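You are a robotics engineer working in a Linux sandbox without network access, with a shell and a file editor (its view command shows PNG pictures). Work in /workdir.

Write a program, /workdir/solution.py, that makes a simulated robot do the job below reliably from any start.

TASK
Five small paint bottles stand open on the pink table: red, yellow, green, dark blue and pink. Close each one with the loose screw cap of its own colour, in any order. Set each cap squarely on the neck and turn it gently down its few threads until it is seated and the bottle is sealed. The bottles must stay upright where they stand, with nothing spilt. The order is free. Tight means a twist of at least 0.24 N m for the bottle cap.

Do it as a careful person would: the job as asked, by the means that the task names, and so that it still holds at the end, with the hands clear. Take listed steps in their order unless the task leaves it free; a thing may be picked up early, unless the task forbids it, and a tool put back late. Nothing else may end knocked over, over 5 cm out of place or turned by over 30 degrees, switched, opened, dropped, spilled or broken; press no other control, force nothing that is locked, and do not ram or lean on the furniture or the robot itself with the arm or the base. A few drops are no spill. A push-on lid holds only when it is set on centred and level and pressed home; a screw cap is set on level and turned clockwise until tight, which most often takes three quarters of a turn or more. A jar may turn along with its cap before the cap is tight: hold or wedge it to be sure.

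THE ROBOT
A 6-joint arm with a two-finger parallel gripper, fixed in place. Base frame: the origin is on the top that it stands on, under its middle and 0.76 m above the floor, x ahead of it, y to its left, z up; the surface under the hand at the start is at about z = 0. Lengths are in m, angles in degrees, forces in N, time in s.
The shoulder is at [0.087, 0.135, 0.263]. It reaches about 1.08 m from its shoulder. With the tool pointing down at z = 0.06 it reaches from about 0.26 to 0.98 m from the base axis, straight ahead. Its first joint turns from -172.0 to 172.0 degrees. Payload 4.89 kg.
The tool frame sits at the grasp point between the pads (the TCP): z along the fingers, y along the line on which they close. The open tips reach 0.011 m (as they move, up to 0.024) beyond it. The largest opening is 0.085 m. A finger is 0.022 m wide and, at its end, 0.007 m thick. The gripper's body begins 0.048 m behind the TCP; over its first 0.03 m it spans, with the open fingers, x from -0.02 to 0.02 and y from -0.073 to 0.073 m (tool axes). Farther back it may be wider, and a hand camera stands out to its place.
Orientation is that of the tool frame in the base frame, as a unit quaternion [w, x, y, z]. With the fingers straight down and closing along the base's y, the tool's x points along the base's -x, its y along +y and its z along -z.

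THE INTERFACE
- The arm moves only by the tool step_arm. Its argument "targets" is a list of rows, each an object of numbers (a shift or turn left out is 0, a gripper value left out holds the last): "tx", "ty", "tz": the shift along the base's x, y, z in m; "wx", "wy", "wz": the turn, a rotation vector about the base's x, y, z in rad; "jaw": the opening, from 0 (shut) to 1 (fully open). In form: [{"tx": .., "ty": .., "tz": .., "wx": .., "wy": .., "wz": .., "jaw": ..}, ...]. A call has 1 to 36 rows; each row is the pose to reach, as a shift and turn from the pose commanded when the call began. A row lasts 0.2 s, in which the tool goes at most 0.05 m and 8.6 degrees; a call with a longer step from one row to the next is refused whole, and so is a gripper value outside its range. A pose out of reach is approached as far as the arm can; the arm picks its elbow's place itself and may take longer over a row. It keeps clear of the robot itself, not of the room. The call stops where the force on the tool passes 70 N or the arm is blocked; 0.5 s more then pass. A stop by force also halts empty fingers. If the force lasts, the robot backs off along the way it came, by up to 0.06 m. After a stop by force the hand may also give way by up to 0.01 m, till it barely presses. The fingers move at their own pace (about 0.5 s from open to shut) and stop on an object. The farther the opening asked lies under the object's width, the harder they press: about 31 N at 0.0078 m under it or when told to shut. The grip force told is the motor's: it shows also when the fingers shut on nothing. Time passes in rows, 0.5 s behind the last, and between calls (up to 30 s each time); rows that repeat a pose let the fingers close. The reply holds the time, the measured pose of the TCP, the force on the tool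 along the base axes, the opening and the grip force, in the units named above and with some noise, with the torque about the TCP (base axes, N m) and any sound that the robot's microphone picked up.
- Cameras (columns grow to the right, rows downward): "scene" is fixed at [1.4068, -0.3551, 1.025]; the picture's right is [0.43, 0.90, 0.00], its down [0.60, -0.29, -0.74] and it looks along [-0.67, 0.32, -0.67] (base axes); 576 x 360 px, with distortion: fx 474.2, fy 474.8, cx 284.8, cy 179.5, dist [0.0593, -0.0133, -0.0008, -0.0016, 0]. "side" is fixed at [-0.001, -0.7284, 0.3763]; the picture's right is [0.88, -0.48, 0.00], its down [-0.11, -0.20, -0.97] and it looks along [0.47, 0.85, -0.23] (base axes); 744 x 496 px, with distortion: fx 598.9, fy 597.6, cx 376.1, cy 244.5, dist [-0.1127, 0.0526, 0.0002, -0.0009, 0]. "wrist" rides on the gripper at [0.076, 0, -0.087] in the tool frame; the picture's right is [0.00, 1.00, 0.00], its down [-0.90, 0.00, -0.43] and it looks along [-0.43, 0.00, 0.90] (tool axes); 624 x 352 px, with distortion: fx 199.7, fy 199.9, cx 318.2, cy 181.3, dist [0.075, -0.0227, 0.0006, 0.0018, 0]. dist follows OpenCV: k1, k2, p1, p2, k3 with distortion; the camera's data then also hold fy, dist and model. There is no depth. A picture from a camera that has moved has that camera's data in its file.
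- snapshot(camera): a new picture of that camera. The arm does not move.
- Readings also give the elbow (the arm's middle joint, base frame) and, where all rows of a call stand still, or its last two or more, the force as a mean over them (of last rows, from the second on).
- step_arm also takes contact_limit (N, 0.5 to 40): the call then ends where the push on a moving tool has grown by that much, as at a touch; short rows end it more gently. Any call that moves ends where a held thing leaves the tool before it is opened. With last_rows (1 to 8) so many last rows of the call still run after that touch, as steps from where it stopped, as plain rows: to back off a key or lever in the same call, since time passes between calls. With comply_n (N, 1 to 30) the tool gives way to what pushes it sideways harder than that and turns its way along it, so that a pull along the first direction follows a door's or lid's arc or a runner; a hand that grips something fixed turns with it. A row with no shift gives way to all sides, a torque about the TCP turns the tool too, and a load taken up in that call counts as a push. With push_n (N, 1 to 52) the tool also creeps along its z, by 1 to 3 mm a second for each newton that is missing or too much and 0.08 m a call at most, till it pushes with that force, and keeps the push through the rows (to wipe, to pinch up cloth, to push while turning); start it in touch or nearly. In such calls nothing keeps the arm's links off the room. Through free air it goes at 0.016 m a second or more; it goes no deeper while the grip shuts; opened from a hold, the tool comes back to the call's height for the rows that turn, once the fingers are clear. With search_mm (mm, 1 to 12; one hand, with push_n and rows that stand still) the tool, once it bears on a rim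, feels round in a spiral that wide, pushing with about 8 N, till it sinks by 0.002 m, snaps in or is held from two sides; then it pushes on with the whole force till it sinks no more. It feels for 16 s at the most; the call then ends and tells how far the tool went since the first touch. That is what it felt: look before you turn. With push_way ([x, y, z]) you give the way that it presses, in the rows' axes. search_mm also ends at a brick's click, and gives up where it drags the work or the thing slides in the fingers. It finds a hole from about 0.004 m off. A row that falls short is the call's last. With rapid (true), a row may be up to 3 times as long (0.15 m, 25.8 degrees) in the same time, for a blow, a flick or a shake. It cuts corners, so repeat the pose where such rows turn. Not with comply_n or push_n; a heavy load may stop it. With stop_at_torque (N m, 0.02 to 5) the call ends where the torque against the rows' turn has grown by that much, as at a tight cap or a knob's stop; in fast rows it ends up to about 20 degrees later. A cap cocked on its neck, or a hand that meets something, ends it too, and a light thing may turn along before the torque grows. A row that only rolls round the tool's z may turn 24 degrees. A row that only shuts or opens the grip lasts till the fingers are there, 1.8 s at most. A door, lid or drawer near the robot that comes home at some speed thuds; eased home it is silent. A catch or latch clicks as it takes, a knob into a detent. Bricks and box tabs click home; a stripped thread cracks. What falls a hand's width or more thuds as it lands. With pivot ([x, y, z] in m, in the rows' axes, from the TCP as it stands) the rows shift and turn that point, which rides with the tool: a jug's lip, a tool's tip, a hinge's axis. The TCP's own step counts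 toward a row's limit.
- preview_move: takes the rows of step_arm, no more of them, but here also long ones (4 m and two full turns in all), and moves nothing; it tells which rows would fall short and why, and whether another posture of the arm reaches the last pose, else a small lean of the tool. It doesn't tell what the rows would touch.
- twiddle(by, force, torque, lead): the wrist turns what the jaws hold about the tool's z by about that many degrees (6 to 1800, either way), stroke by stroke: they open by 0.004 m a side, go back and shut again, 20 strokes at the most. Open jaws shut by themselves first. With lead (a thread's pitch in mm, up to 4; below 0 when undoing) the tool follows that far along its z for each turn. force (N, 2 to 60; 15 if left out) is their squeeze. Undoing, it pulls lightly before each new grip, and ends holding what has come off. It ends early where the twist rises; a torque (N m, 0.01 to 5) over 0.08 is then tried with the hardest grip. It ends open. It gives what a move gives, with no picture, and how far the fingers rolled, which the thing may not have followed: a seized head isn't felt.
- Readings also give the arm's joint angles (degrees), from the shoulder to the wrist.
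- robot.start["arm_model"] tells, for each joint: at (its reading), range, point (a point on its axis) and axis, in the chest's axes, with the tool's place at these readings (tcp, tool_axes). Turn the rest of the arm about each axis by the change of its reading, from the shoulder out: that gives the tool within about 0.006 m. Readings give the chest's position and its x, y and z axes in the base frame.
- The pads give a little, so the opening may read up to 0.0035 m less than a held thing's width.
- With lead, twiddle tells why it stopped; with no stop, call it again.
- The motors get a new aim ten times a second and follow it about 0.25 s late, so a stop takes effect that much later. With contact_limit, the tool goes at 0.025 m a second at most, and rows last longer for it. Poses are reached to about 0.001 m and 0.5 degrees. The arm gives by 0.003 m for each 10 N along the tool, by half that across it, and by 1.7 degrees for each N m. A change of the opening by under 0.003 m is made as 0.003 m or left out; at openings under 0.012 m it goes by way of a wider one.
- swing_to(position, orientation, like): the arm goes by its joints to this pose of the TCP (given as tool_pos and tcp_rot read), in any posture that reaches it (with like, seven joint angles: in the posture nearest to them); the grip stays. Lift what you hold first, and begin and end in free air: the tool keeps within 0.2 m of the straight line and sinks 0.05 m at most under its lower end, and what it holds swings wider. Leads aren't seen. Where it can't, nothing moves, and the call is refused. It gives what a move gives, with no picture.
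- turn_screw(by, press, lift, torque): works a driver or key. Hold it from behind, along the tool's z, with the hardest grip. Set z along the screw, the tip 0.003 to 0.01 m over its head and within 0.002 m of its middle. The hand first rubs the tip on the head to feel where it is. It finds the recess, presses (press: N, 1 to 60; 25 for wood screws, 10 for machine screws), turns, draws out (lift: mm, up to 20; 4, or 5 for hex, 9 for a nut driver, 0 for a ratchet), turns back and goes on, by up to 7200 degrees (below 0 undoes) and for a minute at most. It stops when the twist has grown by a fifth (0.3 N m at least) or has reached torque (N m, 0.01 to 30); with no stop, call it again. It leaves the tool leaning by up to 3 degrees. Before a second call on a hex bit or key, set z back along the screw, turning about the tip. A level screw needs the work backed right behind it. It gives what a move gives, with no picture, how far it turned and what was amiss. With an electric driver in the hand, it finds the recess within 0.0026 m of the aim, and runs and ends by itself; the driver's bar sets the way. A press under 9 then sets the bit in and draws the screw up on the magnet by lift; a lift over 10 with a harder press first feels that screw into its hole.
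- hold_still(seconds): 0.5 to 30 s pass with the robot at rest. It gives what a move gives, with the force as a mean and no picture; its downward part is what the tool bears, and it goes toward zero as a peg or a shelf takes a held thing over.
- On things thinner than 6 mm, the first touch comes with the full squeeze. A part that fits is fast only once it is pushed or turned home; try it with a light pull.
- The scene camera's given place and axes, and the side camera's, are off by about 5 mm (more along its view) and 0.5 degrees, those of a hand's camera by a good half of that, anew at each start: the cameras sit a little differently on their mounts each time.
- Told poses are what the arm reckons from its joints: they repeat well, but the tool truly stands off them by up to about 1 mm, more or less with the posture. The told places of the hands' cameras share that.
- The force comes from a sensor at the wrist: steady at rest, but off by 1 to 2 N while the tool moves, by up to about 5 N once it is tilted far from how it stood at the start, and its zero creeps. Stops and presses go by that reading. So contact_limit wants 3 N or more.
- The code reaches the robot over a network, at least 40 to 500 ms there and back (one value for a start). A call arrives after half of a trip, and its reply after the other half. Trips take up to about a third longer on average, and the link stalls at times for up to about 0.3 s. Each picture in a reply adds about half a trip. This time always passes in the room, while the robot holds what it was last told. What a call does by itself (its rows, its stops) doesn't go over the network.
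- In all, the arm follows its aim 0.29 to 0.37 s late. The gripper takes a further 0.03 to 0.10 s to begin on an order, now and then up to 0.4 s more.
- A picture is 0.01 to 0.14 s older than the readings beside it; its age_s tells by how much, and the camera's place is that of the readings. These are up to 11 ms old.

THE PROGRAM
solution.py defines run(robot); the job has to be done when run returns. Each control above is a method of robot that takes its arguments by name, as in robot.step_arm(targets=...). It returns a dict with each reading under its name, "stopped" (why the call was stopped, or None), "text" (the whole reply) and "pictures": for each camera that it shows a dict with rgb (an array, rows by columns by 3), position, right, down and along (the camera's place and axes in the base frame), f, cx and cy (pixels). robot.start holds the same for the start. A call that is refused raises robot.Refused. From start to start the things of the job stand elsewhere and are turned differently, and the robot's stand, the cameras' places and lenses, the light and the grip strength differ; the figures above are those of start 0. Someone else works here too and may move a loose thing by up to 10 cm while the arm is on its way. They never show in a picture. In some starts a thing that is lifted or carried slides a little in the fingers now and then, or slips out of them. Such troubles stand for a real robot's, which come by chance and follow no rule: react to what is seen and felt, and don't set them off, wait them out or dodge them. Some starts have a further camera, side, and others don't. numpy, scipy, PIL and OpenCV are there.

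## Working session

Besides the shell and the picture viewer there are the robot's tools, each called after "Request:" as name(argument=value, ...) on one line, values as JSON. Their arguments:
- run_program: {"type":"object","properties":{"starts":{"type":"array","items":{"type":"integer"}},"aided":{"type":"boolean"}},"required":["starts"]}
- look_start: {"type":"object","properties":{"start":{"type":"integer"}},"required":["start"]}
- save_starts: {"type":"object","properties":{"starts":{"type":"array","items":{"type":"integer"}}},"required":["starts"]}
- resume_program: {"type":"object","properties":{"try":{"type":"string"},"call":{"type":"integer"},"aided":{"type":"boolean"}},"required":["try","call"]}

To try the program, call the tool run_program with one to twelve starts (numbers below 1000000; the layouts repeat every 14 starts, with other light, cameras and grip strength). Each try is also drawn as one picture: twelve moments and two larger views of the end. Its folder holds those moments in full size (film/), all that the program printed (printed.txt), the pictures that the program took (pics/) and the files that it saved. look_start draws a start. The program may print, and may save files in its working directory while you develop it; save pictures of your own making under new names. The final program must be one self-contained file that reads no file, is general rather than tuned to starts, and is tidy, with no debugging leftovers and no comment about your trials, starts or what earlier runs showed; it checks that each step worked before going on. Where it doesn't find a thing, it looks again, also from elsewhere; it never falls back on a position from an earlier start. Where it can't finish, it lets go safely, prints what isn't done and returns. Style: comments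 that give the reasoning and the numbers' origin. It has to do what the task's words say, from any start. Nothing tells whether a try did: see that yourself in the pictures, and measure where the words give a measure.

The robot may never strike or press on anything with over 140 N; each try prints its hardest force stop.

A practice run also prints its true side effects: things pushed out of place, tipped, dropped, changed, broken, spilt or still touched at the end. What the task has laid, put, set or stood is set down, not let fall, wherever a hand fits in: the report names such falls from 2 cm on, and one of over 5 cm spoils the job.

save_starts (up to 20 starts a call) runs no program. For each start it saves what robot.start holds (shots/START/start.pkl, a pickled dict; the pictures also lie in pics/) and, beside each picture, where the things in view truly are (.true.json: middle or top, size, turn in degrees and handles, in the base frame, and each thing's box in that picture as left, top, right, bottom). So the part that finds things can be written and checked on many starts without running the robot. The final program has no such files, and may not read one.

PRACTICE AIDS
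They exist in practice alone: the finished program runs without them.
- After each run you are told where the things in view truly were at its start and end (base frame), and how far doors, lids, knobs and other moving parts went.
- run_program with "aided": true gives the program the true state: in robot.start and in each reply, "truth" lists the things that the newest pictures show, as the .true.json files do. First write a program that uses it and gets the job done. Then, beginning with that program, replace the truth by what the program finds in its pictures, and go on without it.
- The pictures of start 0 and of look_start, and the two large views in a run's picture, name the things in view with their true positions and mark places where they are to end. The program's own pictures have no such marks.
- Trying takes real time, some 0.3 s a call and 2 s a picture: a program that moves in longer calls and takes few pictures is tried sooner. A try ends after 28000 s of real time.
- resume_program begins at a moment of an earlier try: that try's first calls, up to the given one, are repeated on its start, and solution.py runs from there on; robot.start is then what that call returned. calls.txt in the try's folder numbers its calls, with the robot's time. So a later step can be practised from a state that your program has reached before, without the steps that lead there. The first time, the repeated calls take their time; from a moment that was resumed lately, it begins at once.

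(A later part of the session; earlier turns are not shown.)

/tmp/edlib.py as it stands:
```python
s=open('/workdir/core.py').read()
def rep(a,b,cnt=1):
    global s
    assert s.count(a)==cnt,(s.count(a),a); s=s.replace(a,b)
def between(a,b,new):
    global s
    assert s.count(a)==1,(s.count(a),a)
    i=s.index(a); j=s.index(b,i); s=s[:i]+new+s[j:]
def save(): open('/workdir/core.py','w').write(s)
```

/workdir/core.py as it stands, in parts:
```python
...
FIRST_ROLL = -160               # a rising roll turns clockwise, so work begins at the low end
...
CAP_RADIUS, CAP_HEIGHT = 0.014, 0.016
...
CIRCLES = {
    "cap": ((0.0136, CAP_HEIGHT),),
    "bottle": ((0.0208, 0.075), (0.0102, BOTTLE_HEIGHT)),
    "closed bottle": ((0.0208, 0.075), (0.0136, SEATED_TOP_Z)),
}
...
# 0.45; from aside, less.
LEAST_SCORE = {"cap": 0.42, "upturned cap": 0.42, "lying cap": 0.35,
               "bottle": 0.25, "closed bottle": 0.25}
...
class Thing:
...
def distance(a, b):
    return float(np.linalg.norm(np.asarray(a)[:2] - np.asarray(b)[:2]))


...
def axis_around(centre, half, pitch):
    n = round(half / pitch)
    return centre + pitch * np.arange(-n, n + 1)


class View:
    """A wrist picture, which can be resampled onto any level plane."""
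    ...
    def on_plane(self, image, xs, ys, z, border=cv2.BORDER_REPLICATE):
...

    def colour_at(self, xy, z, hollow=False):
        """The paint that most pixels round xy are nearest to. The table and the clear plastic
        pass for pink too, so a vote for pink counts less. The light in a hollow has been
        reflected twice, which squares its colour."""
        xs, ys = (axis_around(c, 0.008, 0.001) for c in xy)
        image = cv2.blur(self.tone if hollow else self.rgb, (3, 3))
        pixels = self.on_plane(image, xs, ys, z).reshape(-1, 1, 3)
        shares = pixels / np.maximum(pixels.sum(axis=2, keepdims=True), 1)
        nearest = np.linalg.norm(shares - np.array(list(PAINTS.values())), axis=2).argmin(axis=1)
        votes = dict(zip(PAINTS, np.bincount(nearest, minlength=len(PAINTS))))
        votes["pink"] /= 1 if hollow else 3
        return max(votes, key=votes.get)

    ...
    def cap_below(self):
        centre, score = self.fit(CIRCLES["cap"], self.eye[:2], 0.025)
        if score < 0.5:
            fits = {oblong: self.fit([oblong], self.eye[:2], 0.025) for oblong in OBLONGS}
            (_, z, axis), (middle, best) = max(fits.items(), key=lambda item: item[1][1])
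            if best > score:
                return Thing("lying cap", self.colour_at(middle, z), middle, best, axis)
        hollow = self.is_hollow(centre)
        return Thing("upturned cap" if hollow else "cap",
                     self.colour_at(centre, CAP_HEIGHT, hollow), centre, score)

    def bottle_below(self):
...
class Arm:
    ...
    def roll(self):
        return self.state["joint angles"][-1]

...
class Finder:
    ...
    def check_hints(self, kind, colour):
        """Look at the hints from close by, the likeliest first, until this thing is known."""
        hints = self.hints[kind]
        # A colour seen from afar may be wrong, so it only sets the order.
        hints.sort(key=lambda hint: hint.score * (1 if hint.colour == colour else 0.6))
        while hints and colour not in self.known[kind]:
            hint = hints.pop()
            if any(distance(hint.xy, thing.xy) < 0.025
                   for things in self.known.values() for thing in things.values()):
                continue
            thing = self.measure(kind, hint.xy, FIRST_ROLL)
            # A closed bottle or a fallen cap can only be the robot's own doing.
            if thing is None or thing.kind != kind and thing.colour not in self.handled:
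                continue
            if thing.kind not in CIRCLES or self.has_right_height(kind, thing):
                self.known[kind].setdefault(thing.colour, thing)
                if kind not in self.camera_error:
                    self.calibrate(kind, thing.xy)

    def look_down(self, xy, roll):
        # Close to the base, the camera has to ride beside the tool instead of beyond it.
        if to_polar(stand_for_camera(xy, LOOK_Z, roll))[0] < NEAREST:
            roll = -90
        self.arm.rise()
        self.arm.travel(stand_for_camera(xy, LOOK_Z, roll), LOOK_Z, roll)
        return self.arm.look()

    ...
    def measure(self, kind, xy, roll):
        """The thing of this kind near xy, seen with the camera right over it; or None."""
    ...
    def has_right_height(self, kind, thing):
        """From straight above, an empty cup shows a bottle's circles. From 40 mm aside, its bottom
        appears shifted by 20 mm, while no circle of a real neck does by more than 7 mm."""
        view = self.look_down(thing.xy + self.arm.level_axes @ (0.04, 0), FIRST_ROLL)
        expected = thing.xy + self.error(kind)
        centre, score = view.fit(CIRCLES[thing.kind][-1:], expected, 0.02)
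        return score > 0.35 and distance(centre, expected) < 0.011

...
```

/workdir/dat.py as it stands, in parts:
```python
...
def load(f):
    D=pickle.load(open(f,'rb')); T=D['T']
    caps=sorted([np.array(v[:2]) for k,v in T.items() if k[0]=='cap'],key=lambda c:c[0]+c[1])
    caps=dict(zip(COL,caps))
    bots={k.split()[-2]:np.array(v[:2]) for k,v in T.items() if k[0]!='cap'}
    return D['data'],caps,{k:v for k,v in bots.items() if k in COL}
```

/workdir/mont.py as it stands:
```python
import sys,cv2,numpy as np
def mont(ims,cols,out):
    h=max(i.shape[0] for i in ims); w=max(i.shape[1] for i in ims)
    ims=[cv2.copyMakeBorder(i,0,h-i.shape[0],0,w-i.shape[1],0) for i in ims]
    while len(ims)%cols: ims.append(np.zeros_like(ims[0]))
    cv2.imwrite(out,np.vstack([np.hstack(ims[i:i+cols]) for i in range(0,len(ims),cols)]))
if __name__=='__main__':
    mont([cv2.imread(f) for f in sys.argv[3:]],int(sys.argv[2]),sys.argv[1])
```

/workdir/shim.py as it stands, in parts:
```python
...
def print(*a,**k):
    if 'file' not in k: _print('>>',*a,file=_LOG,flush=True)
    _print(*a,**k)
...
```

View /tmp/ly.png

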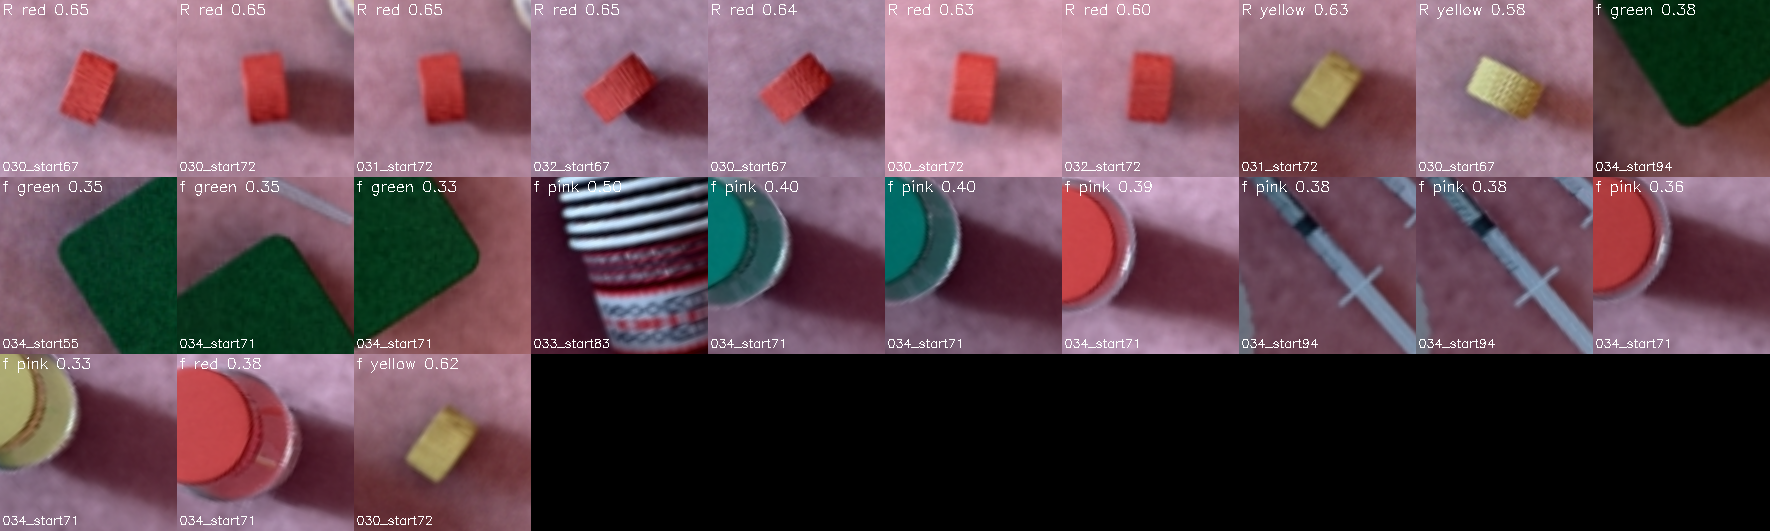

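```bash
cd /workdir && cat > /tmp/ly2.py <<'EOF'
import sys,pickle,glob,re; sys.path.insert(0,'/workdir')
from core import *
from mont import mont
out=pickle.load(open('/tmp/ly.pkl','rb'))
for o in out:
    if o['col']=='yellow' and o['s']>0.55: o['real']=True
have={(o['d'],o['k']) for o in out}
for d in sorted(glob.glob('/workdir/runs/02*')):
    try: P=pickle.load(open(d+'/pics.pkl','rb'))
    except Exception: continue
    for k,p in enumerate(P):
        if not isinstance(p,dict) or (d.split('/')[-1],k) in have: continue
        for t in p.get('truth') or []:
            if t['name']=='bottle cap' and 0.012<t['centre'][2]<0.016 and distance(t['centre'],p['pic']['position'])<0.03 and p['pic']['position'][2]<0.27:
                out.append(dict(d=d.split('/')[-1],k=k,real=True,pic=p['pic']))
for o in out:
    t=View(o['pic']).cap_below(); o.update(xy=t.xy,col=t.colour,s=t.score,axis=t.axis,kind=t.kind)
pickle.dump(out,open('/tmp/ly2.pkl','wb'))
import collections; print(collections.Counter((o['real'],o['col'],o['kind']) for o in out))
print([(o['d'],o['k'],round(o['s'],2)) for o in out if o['real'] and o['col']=='pink'])
EOF
python3 /tmp/ly2.py; ls runs | tr '\n' ' ' | sed 's/_start/_/g' | cut -c900-
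```

```text
Counter({(True, 'red', 'lying cap'): 34, (True, 'yellow', 'lying cap'): 16, (True, 'dark blue', 'lying cap'): 12, (False, 'red', 'lying cap'): 11, (False, 'pink', 'lying cap'): 10, (True, 'pink', 'lying cap'): 9, (False, 'green', 'lying cap'): 5, (True, 'green', 'lying cap'): 3, (False, 'yellow', 'lying cap'): 1})
[('025_start67', 64, 0.62), ('025_start67', 65, 0.6), ('025_start67', 72, 0.6), ('028_start68', 187, 0.43), ('028_start68', 188, 0.39), ('028_start68', 194, 0.45), ('028_start76', 194, 0.47), ('028_start76', 195, 0.43), ('028_start76', 202, 0.43)]
```

```bash
cd /workdir && cat > /tmp/ly3.py <<'EOF'
import sys,pickle; sys.path.insert(0,'/workdir')
from core import *
from mont import mont
out=pickle.load(open('/tmp/ly2.pkl','rb'))
ims=[]; seen=[]
def feats(o):
    v=View(o['pic']); xy=o['xy']
    xs,ys=(axis_around(c,0.026,0.0005) for c in xy)
    im=v.on_plane(v.rgb,xs,ys,0.018)
    x,y=np.meshgrid(xs-xy[0],ys-xy[1]); t=(x+1j*y)*np.exp(-1j*o['axis'])
    ends,sides=np.abs(t.real)-CAP_HEIGHT/2,np.abs(t.imag)-0.0138
    off=np.maximum(ends,sides)
    sh=(im+4)/(im+4).sum(axis=2,keepdims=True)
    inside=sh[off<-0.002]; m=inside.mean(0)
    spread=np.linalg.norm(inside-m,axis=1).mean()
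    br=im.sum(axis=2)[off<-0.002]; 
    # per side colour step
    st=[]
    for sel in ((t.real>0)&(sides<-0.002),(t.real<0)&(sides<-0.002),(t.imag>0)&(ends<-0.002),(t.imag<0)&(ends<-0.002)):
        a=sel&(off>-0.004)&(off<-0.0015); b=sel&(off>0.002)&(off<0.005)
        st.append(np.linalg.norm(sh[a].mean(0)-sh[b].mean(0)))
    return m,spread,br.std()/br.mean(),sorted(st),im
for o in sorted(out,key=lambda o:(not o['real'],o['col'],-o['s'])):
    if o['s']<0.3: continue
    if (o['col']!='pink' or not o['real']) and any(d==o['d'] and distance(x,o['xy'])<0.01 for d,x in seen): continue
    seen.append((o['d'],o['xy']))
    m,sp,bs,st,im=feats(o)
    print('R' if o['real'] else 'f',o['d'][:3],o['col'],'%.2f'%o['s'],m.round(2),'%.3f %.2f'%(sp,bs),np.round(st,3))
    if o['col']=='pink' and o['real']: ims.append(cv2.resize(np.clip(im,0,255).astype(np.uint8)[...,::-1],None,fx=1.6,fy=1.6))
mont(ims,9,'/tmp/ly.png')
EOF
python3 /tmp/ly3.py
```

```text
R 028 dark blue 0.75 [0.09 0.11 0.8 ] 0.059 0.14 [0.525 0.551 0.586 0.603]
R 026 dark blue 0.74 [0.06 0.09 0.85] 0.031 0.07 [0.574 0.578 0.589 0.597]
R 026 dark blue 0.69 [0.09 0.1  0.81] 0.052 0.14 [0.528 0.543 0.564 0.618]
R 028 dark blue 0.62 [0.09 0.14 0.77] 0.086 0.32 [0.416 0.484 0.507 0.601]
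R 028 green 0.70 [0.07 0.48 0.45] 0.026 0.10 [0.345 0.345 0.348 0.429]
R 025 pink 0.62 [0.39 0.31 0.31] 0.021 0.18 [0.046 0.053 0.074 0.105]
R 025 pink 0.60 [0.39 0.3  0.31] 0.022 0.17 [0.047 0.056 0.077 0.106]
R 025 pink 0.60 [0.39 0.3  0.31] 0.021 0.18 [0.046 0.057 0.078 0.117]
R 028 pink 0.47 [0.38 0.3  0.32] 0.004 0.09 [0.043 0.047 0.048 0.06 ]
R 028 pink 0.45 [0.39 0.3  0.31] 0.005 0.08 [0.041 0.042 0.057 0.061]
R 028 pink 0.43 [0.38 0.3  0.32] 0.004 0.09 [0.042 0.045 0.048 0.059]
R 028 pink 0.43 [0.38 0.3  0.32] 0.005 0.09 [0.043 0.047 0.048 0.059]
R 028 pink 0.43 [0.39 0.3  0.3 ] 0.005 0.08 [0.041 0.042 0.055 0.068]
R 028 pink 0.39 [0.39 0.3  0.3 ] 0.004 0.08 [0.043 0.046 0.056 0.066]
R 030 red 0.65 [0.59 0.21 0.21] 0.018 0.06 [0.142 0.264 0.266 0.288]
R 032 red 0.65 [0.59 0.2  0.21] 0.052 0.21 [0.122 0.233 0.286 0.357]
R 030 red 0.65 [0.62 0.19 0.19] 0.033 0.15 [0.176 0.255 0.284 0.335]
R 031 red 0.65 [0.62 0.19 0.19] 0.034 0.15 [0.176 0.253 0.284 0.34 ]
R 030 red 0.64 [0.59 0.2  0.21] 0.061 0.21 [0.153 0.232 0.297 0.371]
R 030 red 0.63 [0.59 0.21 0.2 ] 0.016 0.08 [0.156 0.239 0.248 0.279]
R 028 red 0.63 [0.56 0.21 0.22] 0.021 0.12 [0.181 0.237 0.24  0.289]
R 032 red 0.60 [0.6 0.2 0.2] 0.013 0.08 [0.169 0.245 0.258 0.29 ]
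R 031 yellow 0.63 [0.41 0.36 0.23] 0.013 0.08 [0.117 0.133 0.133 0.157]
R 030 yellow 0.62 [0.41 0.36 0.23] 0.013 0.09 [0.119 0.128 0.132 0.154]
R 030 yellow 0.58 [0.4  0.36 0.24] 0.043 0.22 [0.094 0.112 0.115 0.13 ]
f 034 green 0.38 [0.09 0.64 0.26] 0.020 0.09 [0.006 0.011 0.452 0.49 ]
f 034 green 0.35 [0.08 0.59 0.32] 0.017 0.08 [0.006 0.016 0.426 0.446]
f 034 green 0.35 [0.09 0.56 0.36] 0.022 0.09 [0.007 0.026 0.359 0.394]
f 034 green 0.33 [0.12 0.58 0.31] 0.019 0.08 [0.008 0.017 0.438 0.453]
f 033 pink 0.50 [0.42 0.24 0.34] 0.059 0.28 [0.004 0.102 0.112 0.222]
f 034 pink 0.40 [0.48 0.2  0.32] 0.057 0.52 [0.014 0.076 0.078 0.234]
f 034 pink 0.39 [0.5  0.21 0.3 ] 0.012 0.08 [0.013 0.093 0.093 0.134]
f 034 pink 0.38 [0.33 0.3  0.37] 0.062 0.24 [0.008 0.011 0.056 0.185]
f 034 pink 0.33 [0.5 0.2 0.3] 0.014 0.10 [0.014 0.033 0.141 0.2  ]
f 034 pink 0.30 [0.28 0.32 0.4 ] 0.024 0.32 [0.029 0.074 0.145 0.223]
f 034 red 0.38 [0.54 0.21 0.25] 0.044 0.14 [0.025 0.07  0.101 0.118]
```

View /tmp/ly.png

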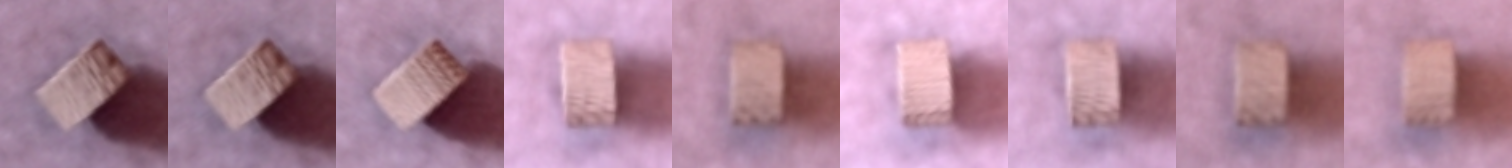

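```bash
cd /workdir && cat > /tmp/e3.py <<'EOF'
exec(open('/tmp/edlib.py').read())
rep('''    "cap": ((0.0136, CAP_HEIGHT),),
    "bottle": ((0.0208, 0.075)''','''    "cap": ((0.0136, CAP_HEIGHT),),
    "upturned cap": ((0.0136, CAP_HEIGHT),),
    "bottle": ((0.0208, 0.075)''')
rep('''    def colour_at(self, xy, z, hollow=False):''','''    def stands_out(self, xy, z, axis):
        """Whether the colour changes across all four sides of a lying cap's oblong, as it does not
        at a corner or a shadow. Even pink differs from the table by 0.04 in its shares."""
        xs, ys = (axis_around(c, 0.022, 0.0005) for c in xy)
        image = self.on_plane(self.rgb, xs, ys, z) + 4
        shares = image / image.sum(axis=2, keepdims=True)
        x, y = np.meshgrid(xs - xy[0], ys - xy[1])
        for quarter in range(4):
            turned = (x + 1j * y) * np.exp(-1j * (axis + quarter * math.pi / 2))
            out, across = np.roll((CAP_HEIGHT / 2, CAP_RADIUS), quarter)
            inside, outside = (shares[(np.abs(turned.real - out - off) < 0.0015)
                                      & (np.abs(turned.imag) < across - 0.002)].mean(axis=0)
                               for off in (-0.003, 0.0035))
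            if np.linalg.norm(inside - outside) < 0.03:
                return False
        return True

    def colour_at(self, xy, z, hollow=False):''')
rep('''            if best > score:
''','''            if best > score and self.stands_out(middle, z, axis):
''')
rep('''            if thing.kind not in CIRCLES or self.has_right_height(kind, thing):''',
    '''            if thing.kind == "lying cap" or self.has_right_height(kind, thing):''')
save()
EOF
python3 /tmp/e3.py; awk 'length>100' core.py; cat > /tmp/ly4.py <<'EOF'
import sys,pickle,collections; sys.path.insert(0,'/workdir')
from core import *
out=pickle.load(open('/tmp/ly2.pkl','rb'))
C=collections.Counter()
for o in out:
    t=View(o['pic']).cap_below(); ok=t.score>=LEAST_SCORE[t.kind]
    C[o['real'],t.kind,ok]+=1
    if ok!=o['real']: print(o['d'],o['k'],o['col'],o['real'],t)
print(C)
P=pickle.load(open('/workdir/runs/034_start92/pics.pkl','rb'))
for i in (84,85,86,87): print(View(P[i]['pic']).bottle_below())
EOF
python3 /tmp/ly4.py
```

```text
030_start72 81 red False Thing(kind='lying cap', colour='red', xy=array([ 0.2600123 , -0.43367151]), score=0.6397981852979154, axis=0.17453292519943295)
030_start72 90 yellow False Thing(kind='lying cap', colour='yellow', xy=array([ 0.25909305, -0.42943425]), score=0.5369321480176609, axis=0.17453292519943295)
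030_start72 175 red False Thing(kind='lying cap', colour='red', xy=array([ 0.55323845, -0.26536998]), score=0.6154428798950928, axis=2.9670597283903604)
030_start72 207 red False Thing(kind='lying cap', colour='red', xy=array([ 0.55266919, -0.26343572]), score=0.6409883062886995, axis=2.9670597283903604)
030_start72 362 red False Thing(kind='lying cap', colour='red', xy=array([ 0.55297615, -0.26556642]), score=0.611764616908311, axis=2.9670597283903604)
030_start72 394 red False Thing(kind='lying cap', colour='red', xy=array([ 0.55271358, -0.26357336]), score=0.6458251451326339, axis=2.9670597283903604)
033_start83 126 red False Thing(kind='cap', colour='pink', xy=array([2.90386833e-01, 1.65047210e-04]), score=0.4722611482828388, axis=None)
033_start83 127 pink False Thing(kind='cap', colour='pink', xy=array([0.29030803, 0.0021857 ]), score=0.4538540770038012, axis=None)
034_start71 103 red False Thing(kind='lying cap', colour='red', xy=array([ 0.33554789, -0.19439468]), score=0.3839411962982761, axis=0.17453292519943295)
034_start71 105 red False Thing(kind='lying cap', colour='red', xy=array([ 0.33628545, -0.19561391]), score=0.36920631913582486, axis=0.17453292519943295)
034_start71 167 red False Thing(kind='lying cap', colour='red', xy=array([ 0.33601605, -0.19472256]), score=0.363628393786143, axis=0.17453292519943295)
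Counter({(True, 'lying cap', True): 74, (False, 'cap', False): 15, (False, 'lying cap', True): 9, (False, 'cap', True): 2, (False, 'upturned cap', False): 1})
Thing(kind='bottle', colour='pink', xy=array([0.87045799, 0.29127953]), score=0.5799153933523968, axis=None)
Thing(kind='closed bottle', colour='pink', xy=array([0.87135446, 0.2918341 ]), score=0.4928761703336604, axis=None)
Thing(kind='closed bottle', colour='pink', xy=array([0.87166697, 0.29170513]), score=0.46475971606615507, axis=None)
Thing(kind='closed bottle', colour='pink', xy=array([0.87148132, 0.29178333]), score=0.5040181415585339, axis=None)
```

```bash
cd /workdir && grep -h "^   height .*cap" runs/0{18,20,24,30,31,32,33,34}*/log.txt | awk '{print $(NF-1), $NF, $2, $3}' | sort -n | head -14; echo; grep -h -B3 "^   height .*cap.*True" runs/0{18,20,24,30,31,32,33,34}*/log.txt | grep aside | awk '{print $3, $2}' | sort -n | head -5;  echo; grep -h "below upturned" runs/0*/log.txt | awk '{print $NF, $4}' | sort -n | awk '{printf "%s:%s ",$1,$2}' | cut -c1-900
```

```text
0.31 True cap green
0.56 True cap pink
0.60 True cap yellow
0.62 True cap pink
0.62 True cap pink
0.62 True cap pink
0.62 True cap pink
0.62 True cap pink
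0.62 True cap pink
0.62 True cap pink
0.62 True cap pink
0.62 True cap yellow
0.63 True cap pink
0.63 True cap red

0.37 4.1
0.51 1.6
0.54 0.9
0.54 0.9
0.55 0.1

0.48:pink 0.53:pink 0.54:pink 0.55:pink 0.57:pink 0.57:pink 0.57:pink 0.58:pink 0.58:pink 0.59:pink 0.59:pink 0.59:pink 0.62:pink 0.64:yellow 0.66:yellow 0.67:yellow 0.68:red 0.68:red 0.68:yellow 0.68:yellow 0.69:red 0.69:yellow 0.70:red 0.72:green 0.72:red 0.72:red 0.74:green 0.74:red 0.76:dark 0.76:dark 0.77:red 0.78:dark 0.78:dark 0.78:dark 0.79:dark 0.79:dark 0.79:dark 0.79:dark 0.79:dark 0.79:dark 0.79:green 0.79:green 0.80:dark 0.84:dark 0.85:dark 0.85:dark 0.85:dark 0.86:dark 0.86:dark 0.87:dark 0.87:dark 
```

```bash
cd /workdir && grep "^   height cap green.* 0.31 True" runs/0*/log.txt | cut -c1-120; grep -h "below cap" runs/0{20,24,30,31,32,33,34}*/log.txt | awk '$NF>0.36 && $NF<0.58 {print $NF, $3, $4, $5, $6}' | sort -n | awk '{printf "%s | ",$0}' | cut -c1-1500
```

```text
runs/018_start55/log.txt:   height cap green [0.5559 0.3793] 0.31 True
0.37 green [ 0.5493 -0.1146] | 0.37 green [0.8009 0.4613] 0.37 | 0.38 green [0.8015 0.4607] 0.38 | 0.56 pink [0.831 0.0176] 0.56 | 0.57 pink [ 0.2895 -0.4109] | 0.57 pink [ 0.2896 -0.4109] | 0.57 pink [ 0.2903 -0.4112] | 0.57 pink [0.8313 0.0176] 0.57 | 
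```

```bash
cd /workdir && cat > /tmp/e4.py <<'EOF'
exec(open('/tmp/edlib.py').read())
rep('''LEAST_SCORE = {"cap": 0.42,''','''LEAST_SCORE = {"cap": 0.5,''')
rep('''        if score < 0.5:
''','''        if score < LEAST_SCORE["cap"]:
''')
rep('''            if best > score and self.stands_out(middle, z, axis):
                return Thing("lying cap", self.colour_at(middle, z), middle, best, axis)
''','''            if best > score:
                best = best if self.stands_out(middle, z, axis) else 0.0
                return Thing("lying cap", self.colour_at(middle, z), middle, best, axis)
''')
rep('''            if any(distance(hint.xy, thing.xy) < 0.025
                   for things in self.known.values() for thing in things.values()):
                continue
            thing = self.measure(kind, hint.xy, FIRST_ROLL)
            # A closed bottle or a fallen cap can only be the robot's own doing.
            if thing is None or thing.kind != kind and thing.colour not in self.handled:
                continue
''','''            thing = None if self.is_known(hint) else self.measure(kind, hint.xy, FIRST_ROLL)
            if thing is None or self.is_known(thing):
                continue
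            # A closed bottle or a fallen cap can only be the robot's own doing.
            if thing.kind != kind and thing.colour not in self.handled:
                continue
''')
rep('''    def look_down(self, xy, roll):''','''    def is_known(self, thing):
        """Whether it is, or belongs to, something checked before: no two stand within 25 mm."""
        return any(distance(thing.xy, other.xy) < 0.025
                   for things in self.known.values() for other in things.values())

    def look_down(self, xy, roll):''')
save()
EOF
python3 /tmp/e4.py; awk 'length>100' core.py; python3 /tmp/ly4.py | tail -9 | head -5 | cut -c1-200; cat core.py shim.py > solution.py
```

```text
030_start72 394 red False Thing(kind='lying cap', colour='red', xy=array([ 0.55271358, -0.26357336]), score=0.6458251451326339, axis=2.9670597283903604)
034_start71 103 red False Thing(kind='lying cap', colour='red', xy=array([ 0.33554789, -0.19439468]), score=0.3839411962982761, axis=0.17453292519943295)
034_start71 105 red False Thing(kind='lying cap', colour='red', xy=array([ 0.33628545, -0.19561391]), score=0.36920631913582486, axis=0.17453292519943295)
034_start71 167 red False Thing(kind='lying cap', colour='red', xy=array([ 0.33601605, -0.19472256]), score=0.363628393786143, axis=0.17453292519943295)
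Counter({(True, 'lying cap', True): 74, (False, 'lying cap', False): 18, (False, 'lying cap', True): 9})
```

```bash
cd /workdir && cat > /tmp/e5.py <<'EOF'
exec(open('/tmp/edlib.py').read())
rep('''        hints.sort(key=lambda hint: hint.score * (1 if hint.colour == colour else 0.6))
''','''        hints.sort(key=lambda hint: hint.score * (1 if hint.colour == colour else 0.6))
        roll = FIRST_ROLL if self.surveys % 2 else -90      # a new search, a new side to look from
''')
rep('''self.measure(kind, hint.xy, FIRST_ROLL)''','''self.measure(kind, hint.xy, roll)''')
rep('''self.arm.level_axes @ (0.04, 0), FIRST_ROLL)''','''self.arm.level_axes @ (0.04, 0), self.arm.roll)''')
save()
EOF
python3 /tmp/e5.py; awk 'length>100' core.py; cat core.py shim.py > solution.py; python3 -c "import solution"; cp core.py core_035.py
```

```text
(no output)
```

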